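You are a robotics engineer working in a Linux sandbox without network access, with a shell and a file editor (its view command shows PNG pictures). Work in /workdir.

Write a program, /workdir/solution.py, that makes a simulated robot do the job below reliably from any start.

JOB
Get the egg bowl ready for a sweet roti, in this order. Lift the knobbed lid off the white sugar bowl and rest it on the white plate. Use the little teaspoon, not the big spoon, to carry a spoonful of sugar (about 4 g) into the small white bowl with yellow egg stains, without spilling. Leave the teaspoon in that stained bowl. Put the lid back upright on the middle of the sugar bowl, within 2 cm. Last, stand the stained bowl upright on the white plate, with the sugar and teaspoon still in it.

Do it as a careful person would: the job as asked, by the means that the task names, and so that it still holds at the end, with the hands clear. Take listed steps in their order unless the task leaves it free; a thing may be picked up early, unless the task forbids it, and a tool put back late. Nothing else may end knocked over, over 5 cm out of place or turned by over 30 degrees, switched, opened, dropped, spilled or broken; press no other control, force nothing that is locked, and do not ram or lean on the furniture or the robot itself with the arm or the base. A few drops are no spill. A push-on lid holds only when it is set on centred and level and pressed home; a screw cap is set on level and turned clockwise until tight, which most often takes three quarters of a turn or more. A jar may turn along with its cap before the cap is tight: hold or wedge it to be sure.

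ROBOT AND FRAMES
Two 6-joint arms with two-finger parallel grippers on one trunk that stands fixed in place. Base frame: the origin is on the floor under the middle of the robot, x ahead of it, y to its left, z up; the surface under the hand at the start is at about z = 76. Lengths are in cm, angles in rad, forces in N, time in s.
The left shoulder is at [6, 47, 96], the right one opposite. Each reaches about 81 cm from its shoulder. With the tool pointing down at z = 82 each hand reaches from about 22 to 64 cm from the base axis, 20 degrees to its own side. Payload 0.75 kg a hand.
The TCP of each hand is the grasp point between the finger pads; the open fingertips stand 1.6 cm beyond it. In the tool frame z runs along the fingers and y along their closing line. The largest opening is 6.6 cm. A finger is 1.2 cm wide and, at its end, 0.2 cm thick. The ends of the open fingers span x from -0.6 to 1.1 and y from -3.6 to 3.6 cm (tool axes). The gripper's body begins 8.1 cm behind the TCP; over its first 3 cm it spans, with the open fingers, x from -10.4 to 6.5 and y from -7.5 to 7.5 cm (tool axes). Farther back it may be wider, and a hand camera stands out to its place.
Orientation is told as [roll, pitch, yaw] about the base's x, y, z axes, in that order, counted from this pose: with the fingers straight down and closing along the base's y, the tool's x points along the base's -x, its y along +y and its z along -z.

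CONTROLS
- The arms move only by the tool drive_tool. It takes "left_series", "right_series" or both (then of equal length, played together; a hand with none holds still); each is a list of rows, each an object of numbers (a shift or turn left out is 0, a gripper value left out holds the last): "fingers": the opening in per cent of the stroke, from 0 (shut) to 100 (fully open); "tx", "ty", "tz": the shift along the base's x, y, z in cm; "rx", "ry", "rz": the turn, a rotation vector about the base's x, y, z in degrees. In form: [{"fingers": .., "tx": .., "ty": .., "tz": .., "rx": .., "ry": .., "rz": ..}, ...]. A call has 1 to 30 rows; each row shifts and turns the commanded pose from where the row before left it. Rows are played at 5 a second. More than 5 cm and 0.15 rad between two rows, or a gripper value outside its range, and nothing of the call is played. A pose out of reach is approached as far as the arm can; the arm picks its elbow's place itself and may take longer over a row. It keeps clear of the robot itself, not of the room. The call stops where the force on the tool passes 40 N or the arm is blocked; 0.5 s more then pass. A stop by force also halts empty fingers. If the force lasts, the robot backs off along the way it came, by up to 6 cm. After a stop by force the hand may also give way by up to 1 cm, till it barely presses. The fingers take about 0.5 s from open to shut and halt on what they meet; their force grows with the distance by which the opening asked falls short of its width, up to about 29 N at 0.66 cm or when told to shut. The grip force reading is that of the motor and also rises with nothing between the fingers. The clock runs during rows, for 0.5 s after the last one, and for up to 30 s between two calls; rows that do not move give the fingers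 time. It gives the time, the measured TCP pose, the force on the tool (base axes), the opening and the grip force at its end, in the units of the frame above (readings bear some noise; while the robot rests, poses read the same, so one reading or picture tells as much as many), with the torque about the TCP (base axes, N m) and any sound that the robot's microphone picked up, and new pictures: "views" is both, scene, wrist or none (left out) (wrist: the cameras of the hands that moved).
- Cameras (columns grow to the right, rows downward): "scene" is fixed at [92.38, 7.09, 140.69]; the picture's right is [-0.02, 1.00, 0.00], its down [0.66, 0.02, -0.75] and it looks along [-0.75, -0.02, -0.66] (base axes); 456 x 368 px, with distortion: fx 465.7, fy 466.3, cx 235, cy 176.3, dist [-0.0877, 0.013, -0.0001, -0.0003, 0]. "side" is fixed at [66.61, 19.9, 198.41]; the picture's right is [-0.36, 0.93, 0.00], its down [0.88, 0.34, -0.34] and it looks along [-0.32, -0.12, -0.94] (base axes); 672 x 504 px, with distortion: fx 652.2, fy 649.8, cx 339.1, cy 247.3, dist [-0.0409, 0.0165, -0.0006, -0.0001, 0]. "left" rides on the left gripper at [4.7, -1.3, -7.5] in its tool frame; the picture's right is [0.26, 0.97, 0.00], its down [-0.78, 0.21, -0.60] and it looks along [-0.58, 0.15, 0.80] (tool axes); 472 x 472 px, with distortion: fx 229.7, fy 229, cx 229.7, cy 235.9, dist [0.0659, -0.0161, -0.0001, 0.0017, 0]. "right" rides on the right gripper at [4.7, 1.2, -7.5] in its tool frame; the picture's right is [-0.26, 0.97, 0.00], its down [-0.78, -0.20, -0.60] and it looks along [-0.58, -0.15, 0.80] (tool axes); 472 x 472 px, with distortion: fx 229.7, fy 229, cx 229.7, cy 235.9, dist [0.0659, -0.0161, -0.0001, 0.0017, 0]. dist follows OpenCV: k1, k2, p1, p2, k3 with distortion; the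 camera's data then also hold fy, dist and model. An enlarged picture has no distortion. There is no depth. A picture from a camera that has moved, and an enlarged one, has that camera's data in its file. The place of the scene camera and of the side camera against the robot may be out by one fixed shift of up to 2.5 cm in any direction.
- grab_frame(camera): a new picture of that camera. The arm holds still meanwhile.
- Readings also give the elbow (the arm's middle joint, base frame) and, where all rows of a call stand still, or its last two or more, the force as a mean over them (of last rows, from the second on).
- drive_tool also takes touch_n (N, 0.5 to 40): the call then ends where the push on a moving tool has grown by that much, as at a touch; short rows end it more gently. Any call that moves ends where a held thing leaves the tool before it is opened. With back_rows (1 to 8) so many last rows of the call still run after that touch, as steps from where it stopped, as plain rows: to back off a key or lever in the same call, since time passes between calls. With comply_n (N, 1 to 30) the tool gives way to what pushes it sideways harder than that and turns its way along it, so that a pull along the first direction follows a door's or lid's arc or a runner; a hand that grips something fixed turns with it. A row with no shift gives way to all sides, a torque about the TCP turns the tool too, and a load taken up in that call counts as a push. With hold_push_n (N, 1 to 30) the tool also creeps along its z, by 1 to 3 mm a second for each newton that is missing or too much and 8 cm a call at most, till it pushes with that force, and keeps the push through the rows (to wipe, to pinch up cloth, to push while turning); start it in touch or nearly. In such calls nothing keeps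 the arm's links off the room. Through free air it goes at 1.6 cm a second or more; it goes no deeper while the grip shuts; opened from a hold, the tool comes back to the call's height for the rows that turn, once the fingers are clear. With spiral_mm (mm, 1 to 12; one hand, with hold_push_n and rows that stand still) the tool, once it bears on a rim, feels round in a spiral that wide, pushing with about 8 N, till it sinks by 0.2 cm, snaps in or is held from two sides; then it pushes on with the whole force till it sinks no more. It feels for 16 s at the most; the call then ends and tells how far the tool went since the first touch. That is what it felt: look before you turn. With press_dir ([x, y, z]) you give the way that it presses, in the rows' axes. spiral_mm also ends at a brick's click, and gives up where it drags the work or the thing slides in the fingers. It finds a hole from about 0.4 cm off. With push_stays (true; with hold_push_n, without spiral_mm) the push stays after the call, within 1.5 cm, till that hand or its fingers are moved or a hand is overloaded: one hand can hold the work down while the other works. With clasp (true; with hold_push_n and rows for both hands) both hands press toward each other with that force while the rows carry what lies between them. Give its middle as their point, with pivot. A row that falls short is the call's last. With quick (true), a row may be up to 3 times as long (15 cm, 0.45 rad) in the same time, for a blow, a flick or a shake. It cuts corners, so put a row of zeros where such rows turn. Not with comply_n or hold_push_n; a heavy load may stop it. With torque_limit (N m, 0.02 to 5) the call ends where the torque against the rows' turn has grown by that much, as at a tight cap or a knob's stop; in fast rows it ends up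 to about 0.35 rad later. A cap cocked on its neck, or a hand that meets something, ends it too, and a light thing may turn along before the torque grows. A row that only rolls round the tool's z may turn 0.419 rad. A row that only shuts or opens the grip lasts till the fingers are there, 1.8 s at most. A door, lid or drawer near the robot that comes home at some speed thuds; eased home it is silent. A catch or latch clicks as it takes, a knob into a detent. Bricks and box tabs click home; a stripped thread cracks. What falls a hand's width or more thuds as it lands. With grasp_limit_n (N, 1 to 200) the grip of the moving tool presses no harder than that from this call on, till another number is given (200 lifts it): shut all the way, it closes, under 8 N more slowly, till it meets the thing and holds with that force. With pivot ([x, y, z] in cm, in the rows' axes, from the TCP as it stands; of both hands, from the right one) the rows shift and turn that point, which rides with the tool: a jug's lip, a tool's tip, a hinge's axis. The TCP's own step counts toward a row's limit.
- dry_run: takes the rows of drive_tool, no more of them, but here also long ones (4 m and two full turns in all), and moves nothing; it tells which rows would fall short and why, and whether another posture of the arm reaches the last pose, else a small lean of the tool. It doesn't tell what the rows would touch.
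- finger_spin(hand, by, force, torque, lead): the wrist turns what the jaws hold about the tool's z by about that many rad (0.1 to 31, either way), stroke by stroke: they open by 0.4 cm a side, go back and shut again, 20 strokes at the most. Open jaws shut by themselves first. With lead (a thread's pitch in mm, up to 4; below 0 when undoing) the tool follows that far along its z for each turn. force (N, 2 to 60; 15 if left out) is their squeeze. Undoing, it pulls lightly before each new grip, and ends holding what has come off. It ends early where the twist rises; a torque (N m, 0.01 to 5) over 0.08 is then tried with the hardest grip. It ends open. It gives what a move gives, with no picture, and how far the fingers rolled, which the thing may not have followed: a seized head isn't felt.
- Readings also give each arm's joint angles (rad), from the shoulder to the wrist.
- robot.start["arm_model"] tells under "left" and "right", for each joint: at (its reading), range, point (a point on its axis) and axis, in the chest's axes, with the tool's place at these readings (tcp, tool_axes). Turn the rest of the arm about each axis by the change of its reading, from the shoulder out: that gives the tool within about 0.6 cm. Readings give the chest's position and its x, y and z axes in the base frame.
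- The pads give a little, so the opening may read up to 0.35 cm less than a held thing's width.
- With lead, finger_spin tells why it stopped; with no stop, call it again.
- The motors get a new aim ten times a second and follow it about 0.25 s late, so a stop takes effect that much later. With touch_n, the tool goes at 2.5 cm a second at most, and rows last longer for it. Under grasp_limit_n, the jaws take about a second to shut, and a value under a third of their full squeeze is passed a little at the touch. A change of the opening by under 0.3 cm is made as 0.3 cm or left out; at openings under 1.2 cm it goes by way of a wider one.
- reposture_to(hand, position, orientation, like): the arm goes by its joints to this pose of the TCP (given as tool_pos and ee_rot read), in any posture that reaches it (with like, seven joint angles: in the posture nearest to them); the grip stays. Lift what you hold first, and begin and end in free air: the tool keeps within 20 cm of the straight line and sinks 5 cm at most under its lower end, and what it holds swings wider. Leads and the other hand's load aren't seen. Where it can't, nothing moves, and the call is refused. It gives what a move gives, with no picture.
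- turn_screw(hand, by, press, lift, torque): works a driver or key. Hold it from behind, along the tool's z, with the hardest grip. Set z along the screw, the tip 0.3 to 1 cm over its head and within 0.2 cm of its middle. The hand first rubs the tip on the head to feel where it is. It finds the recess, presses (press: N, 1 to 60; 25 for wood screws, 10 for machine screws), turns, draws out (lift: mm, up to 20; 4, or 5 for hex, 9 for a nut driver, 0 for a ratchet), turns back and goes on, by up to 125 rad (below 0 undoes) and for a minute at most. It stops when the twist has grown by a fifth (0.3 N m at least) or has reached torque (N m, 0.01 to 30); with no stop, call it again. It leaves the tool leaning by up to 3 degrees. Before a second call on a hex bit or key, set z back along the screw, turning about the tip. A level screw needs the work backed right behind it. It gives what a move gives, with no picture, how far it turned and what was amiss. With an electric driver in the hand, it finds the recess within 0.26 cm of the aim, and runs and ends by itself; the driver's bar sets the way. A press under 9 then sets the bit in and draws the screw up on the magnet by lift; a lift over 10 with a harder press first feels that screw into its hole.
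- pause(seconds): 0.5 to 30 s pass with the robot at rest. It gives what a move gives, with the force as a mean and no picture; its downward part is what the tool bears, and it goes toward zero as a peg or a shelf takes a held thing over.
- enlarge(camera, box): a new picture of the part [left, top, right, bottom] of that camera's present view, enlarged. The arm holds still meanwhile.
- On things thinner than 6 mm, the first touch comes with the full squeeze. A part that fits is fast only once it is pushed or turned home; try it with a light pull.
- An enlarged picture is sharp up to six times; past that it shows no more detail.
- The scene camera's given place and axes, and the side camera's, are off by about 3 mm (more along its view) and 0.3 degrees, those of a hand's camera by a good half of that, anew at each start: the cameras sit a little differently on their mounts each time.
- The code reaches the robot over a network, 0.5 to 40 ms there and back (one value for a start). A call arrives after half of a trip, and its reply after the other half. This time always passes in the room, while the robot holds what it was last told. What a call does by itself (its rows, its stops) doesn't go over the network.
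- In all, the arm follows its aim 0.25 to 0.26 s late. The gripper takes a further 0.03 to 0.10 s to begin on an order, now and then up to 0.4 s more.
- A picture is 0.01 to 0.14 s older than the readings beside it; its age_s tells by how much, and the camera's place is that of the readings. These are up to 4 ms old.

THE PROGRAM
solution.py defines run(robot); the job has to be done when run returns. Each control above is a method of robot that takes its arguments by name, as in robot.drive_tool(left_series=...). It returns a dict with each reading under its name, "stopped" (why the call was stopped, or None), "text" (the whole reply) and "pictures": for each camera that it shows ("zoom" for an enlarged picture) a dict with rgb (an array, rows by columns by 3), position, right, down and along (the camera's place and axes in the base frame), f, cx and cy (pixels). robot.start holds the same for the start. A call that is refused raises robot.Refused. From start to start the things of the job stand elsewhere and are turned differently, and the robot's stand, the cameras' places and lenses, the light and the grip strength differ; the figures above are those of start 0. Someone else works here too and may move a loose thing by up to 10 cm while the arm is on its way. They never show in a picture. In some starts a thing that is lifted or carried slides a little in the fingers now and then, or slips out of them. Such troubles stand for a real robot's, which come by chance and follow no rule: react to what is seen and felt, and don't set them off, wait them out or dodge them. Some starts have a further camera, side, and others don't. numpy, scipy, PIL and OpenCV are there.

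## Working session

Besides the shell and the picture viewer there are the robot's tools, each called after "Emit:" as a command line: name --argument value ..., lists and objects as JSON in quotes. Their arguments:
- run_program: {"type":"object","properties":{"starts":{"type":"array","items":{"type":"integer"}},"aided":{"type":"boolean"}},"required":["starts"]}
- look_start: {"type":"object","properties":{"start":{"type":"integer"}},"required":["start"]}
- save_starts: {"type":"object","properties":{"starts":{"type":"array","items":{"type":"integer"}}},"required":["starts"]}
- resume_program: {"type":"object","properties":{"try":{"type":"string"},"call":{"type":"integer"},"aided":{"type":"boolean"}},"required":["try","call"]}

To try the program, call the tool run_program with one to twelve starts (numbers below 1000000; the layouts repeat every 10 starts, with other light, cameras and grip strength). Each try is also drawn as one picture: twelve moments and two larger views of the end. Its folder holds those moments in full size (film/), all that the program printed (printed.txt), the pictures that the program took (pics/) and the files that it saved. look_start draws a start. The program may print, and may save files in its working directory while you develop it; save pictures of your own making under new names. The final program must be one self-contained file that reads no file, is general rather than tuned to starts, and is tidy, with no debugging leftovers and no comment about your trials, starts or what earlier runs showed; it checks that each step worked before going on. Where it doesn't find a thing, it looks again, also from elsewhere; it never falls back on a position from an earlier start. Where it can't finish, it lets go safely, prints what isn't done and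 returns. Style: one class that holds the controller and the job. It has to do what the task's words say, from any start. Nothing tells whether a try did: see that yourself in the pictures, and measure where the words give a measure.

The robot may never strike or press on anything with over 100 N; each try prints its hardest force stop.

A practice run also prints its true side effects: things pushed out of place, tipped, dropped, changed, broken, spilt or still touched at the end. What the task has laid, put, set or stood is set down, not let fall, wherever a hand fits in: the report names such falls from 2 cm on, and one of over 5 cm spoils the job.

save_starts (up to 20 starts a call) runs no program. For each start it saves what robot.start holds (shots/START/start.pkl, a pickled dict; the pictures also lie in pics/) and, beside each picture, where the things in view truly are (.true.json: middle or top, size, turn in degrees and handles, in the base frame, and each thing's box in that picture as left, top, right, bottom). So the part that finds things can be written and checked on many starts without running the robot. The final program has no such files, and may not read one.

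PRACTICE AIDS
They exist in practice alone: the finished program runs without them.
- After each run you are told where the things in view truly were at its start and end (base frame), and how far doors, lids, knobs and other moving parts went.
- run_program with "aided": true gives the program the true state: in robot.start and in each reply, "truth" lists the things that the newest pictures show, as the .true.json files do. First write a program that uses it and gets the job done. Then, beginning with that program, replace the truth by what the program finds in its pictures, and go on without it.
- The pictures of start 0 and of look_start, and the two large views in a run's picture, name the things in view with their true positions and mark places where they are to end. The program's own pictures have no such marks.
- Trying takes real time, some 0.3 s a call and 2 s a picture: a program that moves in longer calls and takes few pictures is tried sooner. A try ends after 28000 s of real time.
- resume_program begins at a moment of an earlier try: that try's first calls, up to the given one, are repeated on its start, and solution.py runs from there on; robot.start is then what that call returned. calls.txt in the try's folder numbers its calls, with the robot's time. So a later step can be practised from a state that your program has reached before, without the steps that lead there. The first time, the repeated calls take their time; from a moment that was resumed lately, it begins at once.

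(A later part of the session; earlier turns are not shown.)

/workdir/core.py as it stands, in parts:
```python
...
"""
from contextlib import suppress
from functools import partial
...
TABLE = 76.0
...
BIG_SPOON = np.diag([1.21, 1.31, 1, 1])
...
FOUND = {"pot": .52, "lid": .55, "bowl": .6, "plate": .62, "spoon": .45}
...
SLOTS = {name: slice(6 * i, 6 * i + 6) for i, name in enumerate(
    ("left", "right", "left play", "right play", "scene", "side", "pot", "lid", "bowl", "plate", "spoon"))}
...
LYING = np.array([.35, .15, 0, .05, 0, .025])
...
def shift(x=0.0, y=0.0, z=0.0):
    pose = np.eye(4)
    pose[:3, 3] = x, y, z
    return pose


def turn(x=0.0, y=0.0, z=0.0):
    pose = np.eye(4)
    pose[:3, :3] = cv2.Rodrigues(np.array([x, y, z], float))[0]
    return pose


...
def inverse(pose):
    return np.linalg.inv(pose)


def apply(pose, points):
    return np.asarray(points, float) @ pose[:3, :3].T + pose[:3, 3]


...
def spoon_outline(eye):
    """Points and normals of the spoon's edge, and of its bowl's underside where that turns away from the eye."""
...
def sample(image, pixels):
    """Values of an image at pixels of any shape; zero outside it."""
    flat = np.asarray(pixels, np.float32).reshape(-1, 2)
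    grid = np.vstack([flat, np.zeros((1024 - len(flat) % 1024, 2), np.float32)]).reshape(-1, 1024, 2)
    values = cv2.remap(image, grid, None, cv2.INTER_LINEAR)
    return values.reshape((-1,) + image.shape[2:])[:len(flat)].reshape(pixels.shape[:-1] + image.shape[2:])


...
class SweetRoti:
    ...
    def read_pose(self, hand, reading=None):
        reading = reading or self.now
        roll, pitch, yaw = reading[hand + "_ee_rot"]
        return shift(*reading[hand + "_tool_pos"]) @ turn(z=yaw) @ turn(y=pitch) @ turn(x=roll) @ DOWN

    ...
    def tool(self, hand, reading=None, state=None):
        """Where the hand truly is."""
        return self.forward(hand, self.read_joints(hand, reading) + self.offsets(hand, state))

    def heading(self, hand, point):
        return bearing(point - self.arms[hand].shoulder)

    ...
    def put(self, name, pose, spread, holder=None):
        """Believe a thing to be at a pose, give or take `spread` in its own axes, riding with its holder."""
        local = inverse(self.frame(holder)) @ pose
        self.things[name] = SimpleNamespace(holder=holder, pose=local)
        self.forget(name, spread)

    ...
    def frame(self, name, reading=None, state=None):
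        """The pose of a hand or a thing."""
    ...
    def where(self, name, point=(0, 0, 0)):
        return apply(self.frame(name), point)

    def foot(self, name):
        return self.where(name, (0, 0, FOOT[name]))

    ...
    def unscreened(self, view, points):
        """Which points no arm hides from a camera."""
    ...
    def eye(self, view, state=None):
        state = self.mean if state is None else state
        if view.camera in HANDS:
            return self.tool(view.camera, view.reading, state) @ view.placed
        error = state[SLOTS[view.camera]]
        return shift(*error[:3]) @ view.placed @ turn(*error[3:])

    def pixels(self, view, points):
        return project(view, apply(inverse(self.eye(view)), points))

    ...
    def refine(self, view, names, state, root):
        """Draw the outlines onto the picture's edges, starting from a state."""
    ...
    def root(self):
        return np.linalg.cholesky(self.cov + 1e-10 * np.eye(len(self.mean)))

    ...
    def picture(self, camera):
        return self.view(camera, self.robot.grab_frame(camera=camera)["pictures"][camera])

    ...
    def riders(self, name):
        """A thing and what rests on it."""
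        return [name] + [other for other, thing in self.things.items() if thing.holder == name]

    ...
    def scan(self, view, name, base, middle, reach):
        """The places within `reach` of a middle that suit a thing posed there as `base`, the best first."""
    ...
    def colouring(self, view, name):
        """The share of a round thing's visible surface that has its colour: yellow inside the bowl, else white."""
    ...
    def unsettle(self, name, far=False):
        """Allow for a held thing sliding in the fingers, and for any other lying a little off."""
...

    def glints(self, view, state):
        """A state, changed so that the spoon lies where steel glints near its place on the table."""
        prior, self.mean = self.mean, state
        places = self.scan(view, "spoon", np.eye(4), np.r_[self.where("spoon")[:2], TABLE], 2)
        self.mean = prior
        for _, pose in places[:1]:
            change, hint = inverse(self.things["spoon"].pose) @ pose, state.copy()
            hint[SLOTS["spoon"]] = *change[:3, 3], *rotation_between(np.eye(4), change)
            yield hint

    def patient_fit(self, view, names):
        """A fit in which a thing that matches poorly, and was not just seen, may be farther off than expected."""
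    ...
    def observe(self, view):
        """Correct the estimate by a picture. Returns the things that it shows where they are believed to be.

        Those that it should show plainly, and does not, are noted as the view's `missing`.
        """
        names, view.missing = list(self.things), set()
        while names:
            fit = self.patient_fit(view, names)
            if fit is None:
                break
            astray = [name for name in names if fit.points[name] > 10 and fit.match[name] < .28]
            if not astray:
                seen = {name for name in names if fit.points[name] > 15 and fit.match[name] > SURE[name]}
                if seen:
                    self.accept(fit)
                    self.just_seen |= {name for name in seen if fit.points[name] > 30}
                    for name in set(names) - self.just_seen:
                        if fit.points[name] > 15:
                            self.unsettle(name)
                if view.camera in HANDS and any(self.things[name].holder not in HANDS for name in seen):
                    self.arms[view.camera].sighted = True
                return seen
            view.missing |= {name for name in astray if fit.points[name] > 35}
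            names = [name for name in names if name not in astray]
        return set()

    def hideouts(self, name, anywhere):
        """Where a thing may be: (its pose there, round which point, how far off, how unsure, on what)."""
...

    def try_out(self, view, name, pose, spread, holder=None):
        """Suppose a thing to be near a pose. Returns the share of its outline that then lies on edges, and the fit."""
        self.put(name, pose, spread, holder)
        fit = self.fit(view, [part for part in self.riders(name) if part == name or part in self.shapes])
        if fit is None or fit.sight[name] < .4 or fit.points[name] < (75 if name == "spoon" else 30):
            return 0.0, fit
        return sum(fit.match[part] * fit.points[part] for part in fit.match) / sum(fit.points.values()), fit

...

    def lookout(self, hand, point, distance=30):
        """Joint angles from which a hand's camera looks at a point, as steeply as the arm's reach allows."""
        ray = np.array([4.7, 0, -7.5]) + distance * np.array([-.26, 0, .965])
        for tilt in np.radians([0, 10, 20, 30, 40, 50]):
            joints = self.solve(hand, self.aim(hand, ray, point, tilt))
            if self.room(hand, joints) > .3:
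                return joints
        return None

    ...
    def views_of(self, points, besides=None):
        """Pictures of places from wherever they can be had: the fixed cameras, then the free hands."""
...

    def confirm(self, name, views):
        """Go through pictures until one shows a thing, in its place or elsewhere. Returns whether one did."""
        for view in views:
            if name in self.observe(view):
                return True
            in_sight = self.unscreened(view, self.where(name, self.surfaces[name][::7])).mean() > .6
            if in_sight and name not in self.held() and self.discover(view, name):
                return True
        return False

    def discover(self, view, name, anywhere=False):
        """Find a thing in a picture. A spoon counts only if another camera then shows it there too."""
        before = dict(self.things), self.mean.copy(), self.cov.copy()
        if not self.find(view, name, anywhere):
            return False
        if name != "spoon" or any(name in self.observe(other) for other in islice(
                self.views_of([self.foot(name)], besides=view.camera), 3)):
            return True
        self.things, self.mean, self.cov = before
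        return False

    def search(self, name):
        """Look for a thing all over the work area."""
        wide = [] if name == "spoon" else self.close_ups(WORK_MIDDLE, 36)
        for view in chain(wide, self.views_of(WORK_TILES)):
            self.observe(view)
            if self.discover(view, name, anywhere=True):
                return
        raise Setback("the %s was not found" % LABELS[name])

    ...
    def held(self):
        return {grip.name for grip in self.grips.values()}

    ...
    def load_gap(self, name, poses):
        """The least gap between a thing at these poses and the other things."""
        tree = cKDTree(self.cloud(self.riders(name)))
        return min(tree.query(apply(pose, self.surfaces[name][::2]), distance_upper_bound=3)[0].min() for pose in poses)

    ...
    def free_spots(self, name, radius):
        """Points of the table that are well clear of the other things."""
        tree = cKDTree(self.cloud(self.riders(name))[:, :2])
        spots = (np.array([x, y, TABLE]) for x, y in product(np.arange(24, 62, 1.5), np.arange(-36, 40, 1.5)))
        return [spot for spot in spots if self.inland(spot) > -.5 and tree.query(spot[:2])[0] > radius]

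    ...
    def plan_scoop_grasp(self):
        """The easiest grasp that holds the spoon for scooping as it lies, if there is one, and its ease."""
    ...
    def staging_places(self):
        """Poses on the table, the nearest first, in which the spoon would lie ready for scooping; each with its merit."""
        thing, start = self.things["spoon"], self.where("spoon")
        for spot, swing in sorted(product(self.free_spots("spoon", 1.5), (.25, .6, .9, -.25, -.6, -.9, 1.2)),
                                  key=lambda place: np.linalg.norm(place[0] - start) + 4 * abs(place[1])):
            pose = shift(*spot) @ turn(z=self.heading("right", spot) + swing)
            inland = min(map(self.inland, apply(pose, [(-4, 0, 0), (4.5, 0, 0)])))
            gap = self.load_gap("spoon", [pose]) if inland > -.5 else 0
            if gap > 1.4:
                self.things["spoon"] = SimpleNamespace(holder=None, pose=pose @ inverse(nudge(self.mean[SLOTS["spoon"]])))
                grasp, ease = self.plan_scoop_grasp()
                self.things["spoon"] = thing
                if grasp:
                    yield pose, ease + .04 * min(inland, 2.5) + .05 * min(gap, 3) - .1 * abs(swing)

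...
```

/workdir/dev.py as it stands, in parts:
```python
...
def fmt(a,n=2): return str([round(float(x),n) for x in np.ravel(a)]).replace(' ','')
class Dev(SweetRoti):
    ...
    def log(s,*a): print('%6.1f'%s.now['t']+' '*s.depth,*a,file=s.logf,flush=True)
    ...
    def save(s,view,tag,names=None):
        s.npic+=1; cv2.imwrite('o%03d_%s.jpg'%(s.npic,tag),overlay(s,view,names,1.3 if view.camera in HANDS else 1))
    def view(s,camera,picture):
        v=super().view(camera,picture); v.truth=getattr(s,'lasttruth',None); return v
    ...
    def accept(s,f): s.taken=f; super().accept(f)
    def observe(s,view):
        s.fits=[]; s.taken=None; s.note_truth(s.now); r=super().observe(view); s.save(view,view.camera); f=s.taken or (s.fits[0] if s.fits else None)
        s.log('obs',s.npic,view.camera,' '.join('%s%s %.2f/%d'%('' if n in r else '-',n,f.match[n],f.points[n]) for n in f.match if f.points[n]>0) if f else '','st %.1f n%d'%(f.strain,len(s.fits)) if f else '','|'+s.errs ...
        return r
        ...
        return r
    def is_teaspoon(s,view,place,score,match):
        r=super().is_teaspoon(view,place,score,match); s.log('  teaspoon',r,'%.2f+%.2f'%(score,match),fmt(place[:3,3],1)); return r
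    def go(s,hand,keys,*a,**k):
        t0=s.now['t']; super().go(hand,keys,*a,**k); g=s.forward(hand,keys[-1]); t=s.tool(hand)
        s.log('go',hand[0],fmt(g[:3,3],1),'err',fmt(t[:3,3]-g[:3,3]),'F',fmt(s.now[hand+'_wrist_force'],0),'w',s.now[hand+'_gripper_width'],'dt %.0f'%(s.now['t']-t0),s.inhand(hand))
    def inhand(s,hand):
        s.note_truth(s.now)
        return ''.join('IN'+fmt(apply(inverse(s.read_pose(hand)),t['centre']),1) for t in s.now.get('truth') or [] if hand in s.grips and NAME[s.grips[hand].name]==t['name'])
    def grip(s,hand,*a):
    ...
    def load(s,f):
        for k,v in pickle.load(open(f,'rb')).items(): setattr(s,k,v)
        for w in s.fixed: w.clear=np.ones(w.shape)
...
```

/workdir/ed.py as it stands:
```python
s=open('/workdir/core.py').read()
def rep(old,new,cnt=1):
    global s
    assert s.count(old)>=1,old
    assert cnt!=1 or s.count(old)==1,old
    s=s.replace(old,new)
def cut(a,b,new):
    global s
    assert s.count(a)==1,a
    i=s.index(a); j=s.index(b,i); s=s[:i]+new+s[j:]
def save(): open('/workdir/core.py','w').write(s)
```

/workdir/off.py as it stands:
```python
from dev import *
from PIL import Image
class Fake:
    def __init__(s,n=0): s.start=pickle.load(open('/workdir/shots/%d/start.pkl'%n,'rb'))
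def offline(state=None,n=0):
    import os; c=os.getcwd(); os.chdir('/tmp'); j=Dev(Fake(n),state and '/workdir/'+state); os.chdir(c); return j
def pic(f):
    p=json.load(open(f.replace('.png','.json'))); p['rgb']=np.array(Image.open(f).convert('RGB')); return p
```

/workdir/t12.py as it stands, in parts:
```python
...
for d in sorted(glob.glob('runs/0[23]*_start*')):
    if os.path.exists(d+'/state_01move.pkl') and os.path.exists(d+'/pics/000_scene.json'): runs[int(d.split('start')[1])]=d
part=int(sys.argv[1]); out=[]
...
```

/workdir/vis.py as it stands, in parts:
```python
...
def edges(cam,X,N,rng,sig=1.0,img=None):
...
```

View /tmp/m.png

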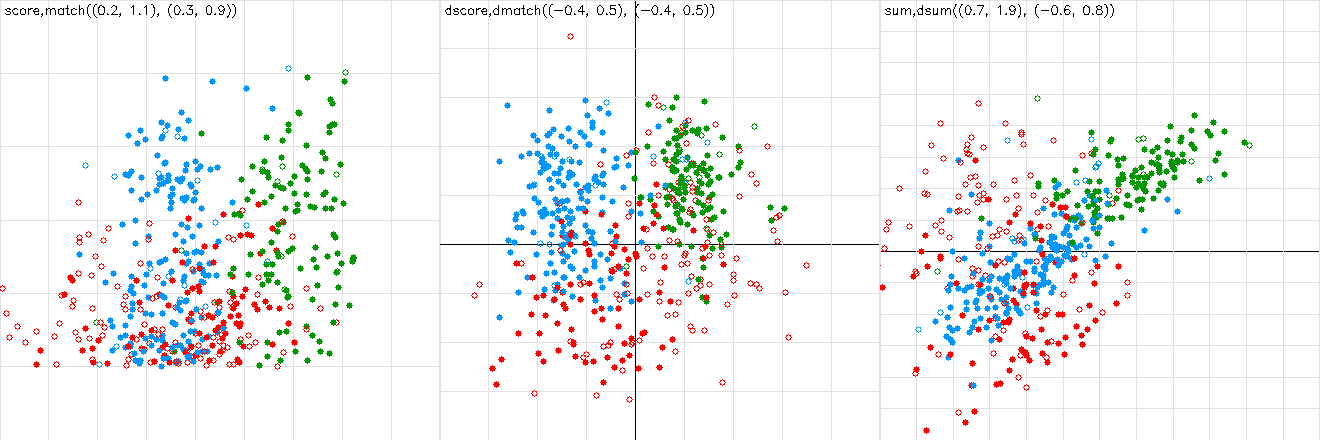

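```bash
cd /workdir && cat > t14.py <<'E'
import pickle,numpy as np,collections
o=pickle.load(open('tea0.pkl','rb'))+pickle.load(open('tea1.pkl','rb'))
for name,f in (('sum+dsum',lambda x:2*(x['score']+x['match'])-x['bscore']-x['bmatch']),('1.5',lambda x:1.5*(x['score']+x['match'])-x['bscore']-x['bmatch']),('2s+m-b',lambda x:2.5*x['score']+1.5*x['match']-x['bscore']-x['bmatch'])):
  for need in (1,):
    best=collections.defaultdict(lambda:-9)
    for x in o:
        if x['whole'] and x['sight']>.85 and x['match']>.45: k=(x['which'],x['cam'],x['n'],x['f']); best[k]=max(best[k],f(x))
    for cam in('scene','side'):
        t=np.sort([v for k,v in best.items() if k[:2]==('tea',cam)]); b=np.sort([v for k,v in best.items() if k[:2]==('big',cam)])
        print(name,cam,len(t),'tea low',t[:8].round(2),'med %.2f'%np.median(t),len(b),'big high',b[-4:].round(2))
E
python3 t14.py
```

```text
sum+dsum scene 78 tea low [0.67 0.89 1.01 1.02 1.03 1.07 1.09 1.13] med 1.56 32 big high [1.32 1.33 1.34 1.43]
sum+dsum side 38 tea low [1.2  1.34 1.41 1.49 1.57 1.58 1.58 1.6 ] med 1.65 3 big high [0.91 1.01 1.15]
1.5 scene 78 tea low [0.21 0.4  0.5  0.51 0.52 0.58 0.59 0.66] med 0.87 32 big high [0.73 0.74 0.74 0.77]
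1.5 side 38 tea low [0.71 0.75 0.78 0.84 0.87 0.89 0.89 0.9 ] med 0.96 3 big high [0.38 0.45 0.54]
2s+m-b scene 78 tea low [0.67 0.91 0.96 1.   1.02 1.09 1.09 1.13] med 1.68 32 big high [1.42 1.43 1.46 1.53]
2s+m-b side 38 tea low [1.11 1.45 1.53 1.6  1.62 1.63 1.64 1.66] med 1.79 3 big high [0.97 1.11 1.29]
```

```bash
cd /workdir && cat > t15.py <<'E'
from off import *
o=pickle.load(open('tea0.pkl','rb'))+pickle.load(open('tea1.pkl','rb'))
f=lambda x:2*(x['score']+x['match'])-x['bscore']-x['bmatch']
B=sorted([x for x in o if x['which']=='big' and x['whole'] and x['sight']>.85],key=f)[::-1]
pick=[];seen=set()
for x in B[:6]+[x for x in B if x['cam']=='side'][:4]+[x for x in sorted(o,key=f) if x['which']=='tea' and x['whole'] and x['off']<1.2][:6]:
    if (x['f'],x['which']) not in seen: seen.add((x['f'],x['which'])); pick.append(x)
ims=[]
for x in pick[:14]:
    d=x['f'].split('/pics')[0]; j=offline(d+'/state_01move.pkl'); v=j.view(x['cam'],pic(x['f']))
    pot=j.where('pot'); S=shift(*pot+[12.4,6.2,0])@turn(z=np.radians(27)) if x['which']=='big' else x['place']
    k=32; u=np.arange(-10.5,10.5,1/k); w=np.arange(2.6,-2.6,-1/k)
    G=np.stack(np.broadcast_arrays(u[None],w[:,None],np.interp(u/(1.21 if x['which']=='big' else 1),SPOON[:,0],SPOON[:,2])[None]),-1)
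    im=np.ascontiguousarray(sample(v.image,j.pixels(v,apply(S,G)))[...,::-1]).astype(np.uint8)
    P=spoon_outline(np.array([0,0,100.]))[0]*([1.21,1.31,1] if x['which']=='big' else 1)
    for p in P: cv2.circle(im,(int((p[0]+10.5)*k),int((2.6-p[1])*k)),1,(0,255,255),-1)
    cv2.putText(im,'%d %s s%.2f m%.2f b%.2f/%.2f sc%d'%(x['n'],x['cam'],x['score'],x['match'],x['bscore'],x['bmatch'],x['scale']),(3,14),0,.5,(0,0,255),1); ims.append(im)
while len(ims)%2: ims.append(ims[0]*0)
cv2.imwrite('/tmp/m.png',np.vstack([np.hstack(ims[i:i+2]) for i in range(0,len(ims),2)]))
E
python3 t15.py
```

```text
(no output)
```

View /tmp/m.png

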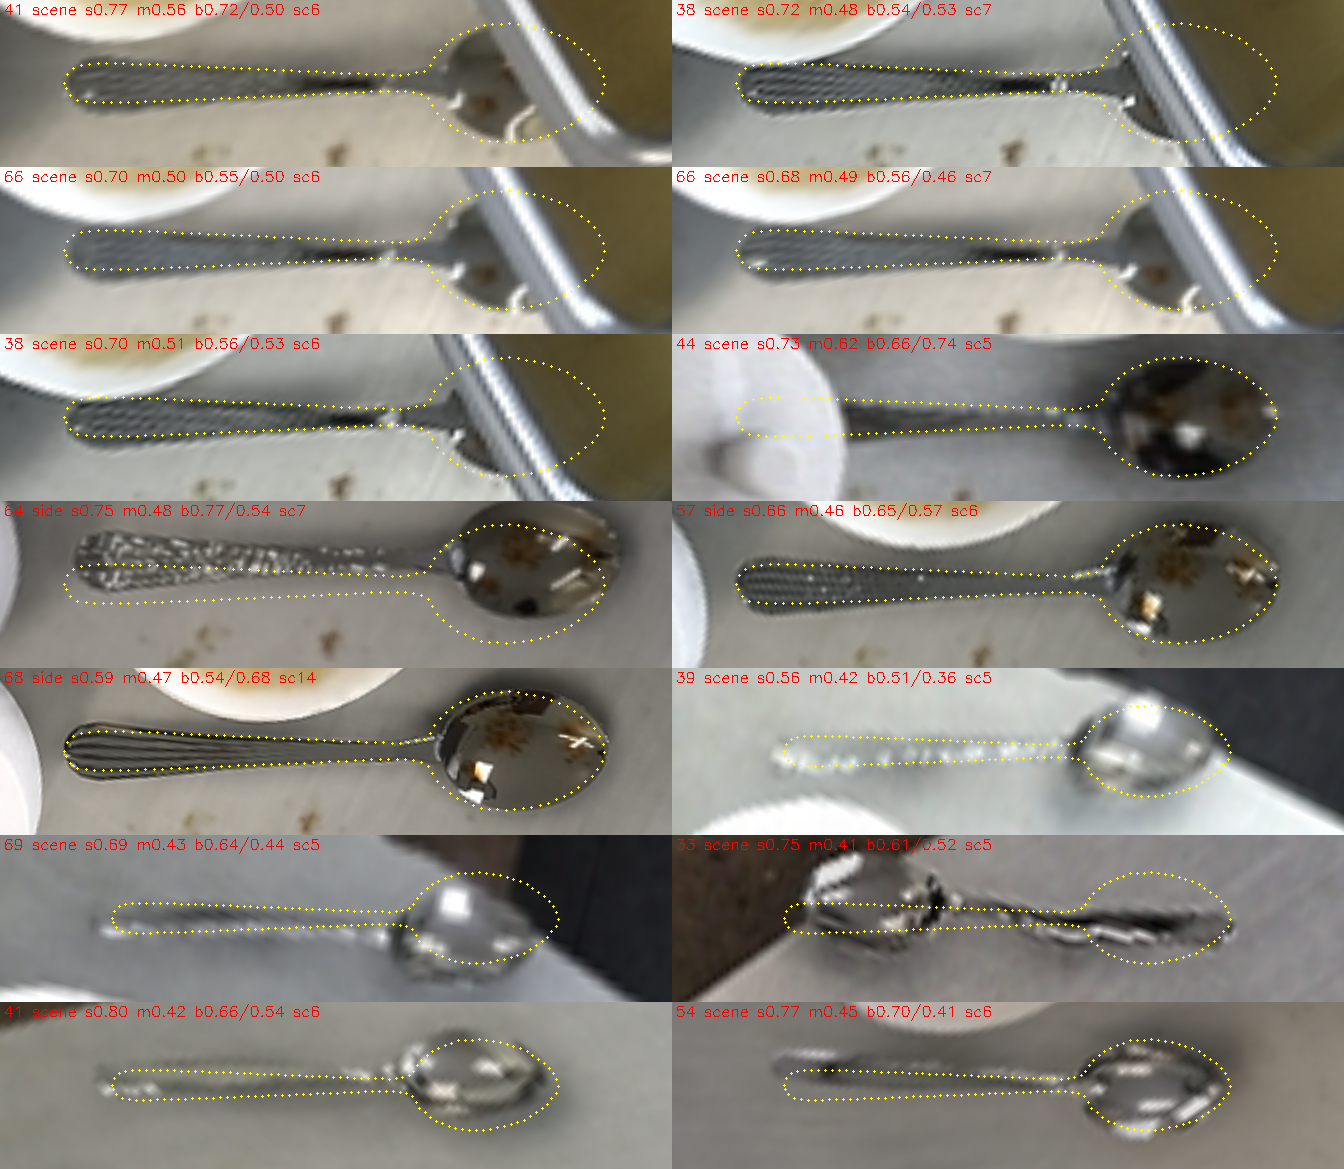

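```bash
cd /workdir && python3 - <<'E'
from ed import *
rep("from contextlib import suppress","from contextlib import contextmanager, suppress")
cut('''    def try_out(self, view, name, pose, spread, holder=None):''','''    def lookout(self''','''    @contextmanager
    def supposing(self, state=None):
        """Work with a state, and leave the estimate as it was."""
        before = self.things, self.mean, self.cov
        self.things, self.cov = dict(self.things), self.cov.copy()
        self.mean = (self.mean if state is None else state).copy()
        try:
            yield
        finally:
            self.things, self.mean, self.cov = before

    def try_out(self, view, name, pose, spread, holder=None):
        """Suppose a thing to be near a pose. Returns the share of its outline that then lies on edges, and its pose."""
        with self.supposing():
            self.put(name, pose, spread, holder)
            fit = self.fit(view, [part for part in self.riders(name) if part == name or part in self.shapes])
            if fit is None or fit.sight[name] < .4 or fit.points[name] < (75 if name == "spoon" else 30):
                return None
            self.mean = fit.state
            if name != "spoon" and self.colouring(view, name) < .6:
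                return None
            match = sum(fit.match[part] * fit.points[part] for part in fit.match) / sum(fit.points.values())
            return SimpleNamespace(match=match, merit=match * fit.sight[name] ** .3, state=fit.state,
                                   pose=self.frame(name), spread=spread, holder=holder)

    def spoon_merit(self, view, size, point):
        """How well a spoon of this size, on the table near a point, agrees with a picture's steel and edges."""
        tries = [(score, self.try_out(view, "spoon", place, 2 * LYING))
                 for score, place in self.scan(view, "spoon", size, np.r_[point[:2], TABLE], 3)[:2]]
        return max((score + (tried.match if tried else 0) for score, tried in tries), default=0)

    def shows_whole(self, view, pose):
        """Whether a picture is sharp and wide enough to tell the size of a spoon at this pose."""
        ends = apply(pose, [(-9, 0, 0), (9, 0, 1)])
        return (view.focal[0] > 5 * np.linalg.norm((self.eye(view) - pose)[:3, 3])
                and sample(view.clear, self.pixels(view, ends)).min() > .99 and self.unscreened(view, ends).all())

    def candidates(self, view, name, anywhere):
        """Places at which a picture shows a thing. A spoon on the table must be clearly one, and the little one."""
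        for base, middle, reach, spread, holder in self.hideouts(name, anywhere):
            for score, place in self.scan(view, name, base, middle, reach)[:2 if holder else 4]:
                tried = self.try_out(view, name, place, spread, holder)
                if tried is None or tried.match < FOUND[name]:
                    continue
                if name != "spoon" or holder:
                    yield tried
                elif score > .55 and score + tried.match > 1.15 and self.shows_whole(view, tried.pose):
                    margin = score + tried.match - self.spoon_merit(view, BIG_SPOON, place[:3, 3])
                    tried.merit = .4 * (score + tried.match + margin)
                    if margin > 0:
                        yield tried

    def find(self, view, name, anywhere=False):
        """Search a picture for a thing and take up its new place. Returns whether it was found."""
        with self.supposing():
            self.expect_riders(name)
            best = max(self.candidates(view, name, anywhere), key=lambda tried: tried.merit, default=None)
        if best:
            self.expect_riders(name)
            with self.supposing(best.state):
                local = inverse(self.frame(best.holder)) @ best.pose
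            spread = np.maximum(best.spread, [.5, .5, 0, 0, 0, 0] if best.holder else [4, 4, 0, 0, 0, 0])
            self.put(name, self.frame(best.holder) @ local, spread, best.holder)
            best.state[SLOTS[name]] = 0
            self.accept(self.refine(view, [name], best.state, self.root()))
        return best is not None

    def expect_riders(self, name):
        """Allow for what rests on a thing having shifted; at first the lid is on the pot."""
        for rider in self.riders(name)[1:]:
            self.unsettle(rider, far=True)
        if name == "pot" and "lid" not in self.things:
            self.put("lid", np.eye(4), [.08, .08, .02, .005, .005, 0])
            self.things["lid"].holder = "pot"

''')
cut('''    def glints(self, view, state):''','''        for _, pose in places[:1]:''','''    def glints(self, view, state):
        """A state, changed so that the spoon lies where steel glints near its place on the table."""
        with self.supposing(state):
            places = self.scan(view, "spoon", np.eye(4), np.r_[self.where("spoon")[:2], TABLE], 2)
''')
cut('''    def confirm(self, name, views):''','''    def search(self''','''    def confirm(self, name, views):
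        """Go through pictures until one shows a thing, in its place or elsewhere. Returns whether one did."""
        return any(name in self.observe(view) or name in view.plain - self.held() and self.discover(view, name)
                   for view in views)

    def shows_teaspoon(self, view):
        """Whether a picture shows a spoon where the teaspoon is believed to be, and not rather the big one."""
        if "spoon" not in self.observe(view):
            return False
        point = self.where("spoon")
        return self.things["spoon"].holder is not None or self.shows_whole(view, self.frame("spoon")) and (
            self.spoon_merit(view, np.eye(4), point) > self.spoon_merit(view, BIG_SPOON, point))

    def discover(self, view, name, anywhere=False):
        """Find a thing in a picture. The teaspoon counts only if another camera then shows it there too."""
        before = dict(self.things), self.mean.copy(), self.cov.copy()
        if not self.find(view, name, anywhere):
            return False
        if name != "spoon" or any(map(self.shows_teaspoon, islice(self.views_of([self.foot(name)], view.camera), 4))):
            return True
        self.things, self.mean, self.cov = before
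        return False

''')
rep('''        Those that it should show plainly, and does not, are noted as the view's `missing`.
        """
        names, view.missing = list(self.things), set()
        while names:
            fit = self.patient_fit(view, names)
            if fit is None:
                break
''','''        The view notes those that it should show as `plain`, and those of them that are not there as `missing`.
        """
        names, view.plain, view.missing = list(self.things), set(), set()
        while names:
            fit = self.patient_fit(view, names)
            if fit is None:
                break
            view.plain |= {name for name in names if fit.points[name] > 30}
''')
rep("self.just_seen |= {name for name in seen if fit.points[name] > 30}","self.just_seen |= seen & view.plain")
rep("view.missing |= {name for name in astray if fit.points[name] > 35}","view.missing |= view.plain.intersection(astray)")
cut('''        thing, start = self.things["spoon"], self.where("spoon")
''','''                if grasp:
                    yield pose''','''        start = self.where("spoon")
        for spot, swing in sorted(product(self.free_spots("spoon", 1.5), (.25, .6, .9, -.25, -.6, -.9, 1.2)),
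                                  key=lambda place: np.linalg.norm(place[0] - start) + 4 * abs(place[1])):
            pose = shift(*spot) @ turn(z=self.heading("right", spot) + swing)
            inland = min(map(self.inland, apply(pose, [(-4, 0, 0), (4.5, 0, 0)])))
            gap = self.load_gap("spoon", [pose]) if inland > -.5 else 0
            if gap > 1.4:
                with self.supposing():
                    self.put("spoon", pose, LYING)
                    grasp, ease = self.plan_scoop_grasp()
''')
save()
d=open('dev.py').read()
i=d.index("    def is_teaspoon"); j=d.index("    def go(s")
d=d[:i]+"""    def spoon_merit(s,view,size,point):
        n=len(s.fits); r=super().spoon_merit(view,size,point); del s.fits[n:]; s.log('  merit',view.camera,'BIG' if size[0,0]>1 else 'tea','%.2f'%r,fmt(point,1)); return r
    def candidates(s,*a):
        for t in super().candidates(*a): s.log('  cand %.2f %.2f'%(t.match,t.merit),fmt(t.pose[:3,3],1),t.holder); yield t
"""+d[j:]
d=d.replace("apply(inverse(s.read_pose(hand)),t['centre']),1) for","apply(inverse(s.tool(hand)),t['centre']),1) for")
open('dev.py','w').write(d)
E
grep -n "def hideouts" -A 22 core.py | head -30
```

```text
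884:    def hideouts(self, name, anywhere):
885-        """Where a thing may be: (its pose there, round which point, how far off, how unsure, on what)."""
886-        flat, askew = [.4, .4, .01, 0, 0, 0], [.4, .4, .3, .08, .08, 0]
887-        if name == "spoon":
888-            flat, askew = 2 * LYING + [0, .1, 0, 0, 0, 0], 2 * LEANING
889-        base = shift(z=-FOOT[name])
890-        if anywhere:
891-            return [(base, WORK_MIDDLE, 40, flat, None)]
892-        last = upright(self.frame(name))
893-        base = turn(z=bearing(last[:, 0])) @ base
894-        places = [(base, np.r_[last[:2, 3], TABLE], 16, flat, None)]
895-        if name in ("lid", "bowl"):
896-            places.append((shift(z=SEAT["plate"]) @ base, self.where("plate"), 2, flat, "plate"))
897-            places.append((shift(z=1.3) @ base, self.where("plate"), 6, askew, "plate"))
898-        if name == "lid":
899-            places.append((np.eye(4), self.where("pot"), 1, askew, "pot"))
900-        if name == "spoon":
901-            places += [(spoon_pose((0, 0, 0), 0, *LEANS[vessel]), self.where(vessel), 1, askew, vessel) for vessel in LEANS
902-                       if np.linalg.norm((self.where(name, (3, 0, 0)) - self.where(vessel))[:2]) < 6]
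903-        return places
904-
905-    @contextmanager
906-    def supposing(self, state=None):
```

```bash
cd /workdir && ls && wc -l core.py dev.py && python3 -c "import dev"
```

```text
__pycache__
an1.py
an2.py
cfg.json
clr.py
collect.py
core.py
core_v1.py
core_v2.py
core_v3.py
core_v4.py
core_v5.py
dev.py
ed.py
fing.py
fitf.py
fith.py
fitm.py
fitp.py
fitq.py
hand.pkl
k.sh
lag2.py
lag3.py
lagfit.py
ld.py
ld2.py
ld3.py
lg.sh
lib.py
lm.sh
mc.py
mc1.txt
mc2.txt
models.py
mont.py
off.py
pics
roll.sh
rp.py
rs.py
runs
sc.py
scr.py
shots
slides.py
sol_dev.py
solution.py
sp.sh
spoonviews.pkl
start0
sumry.sh
t1.py
t10.py
t11.py
t12.py
t13.py
t14.py
t15.py
t2.py
t3.py
t4.py
t5.py
t6.py
t7.py
t8.py
t9.py
tab.py
tea0.pkl
tea1.pkl
trial.py
views.pkl
vis.py
 1761 core.py
   97 dev.py
 1858 total
```

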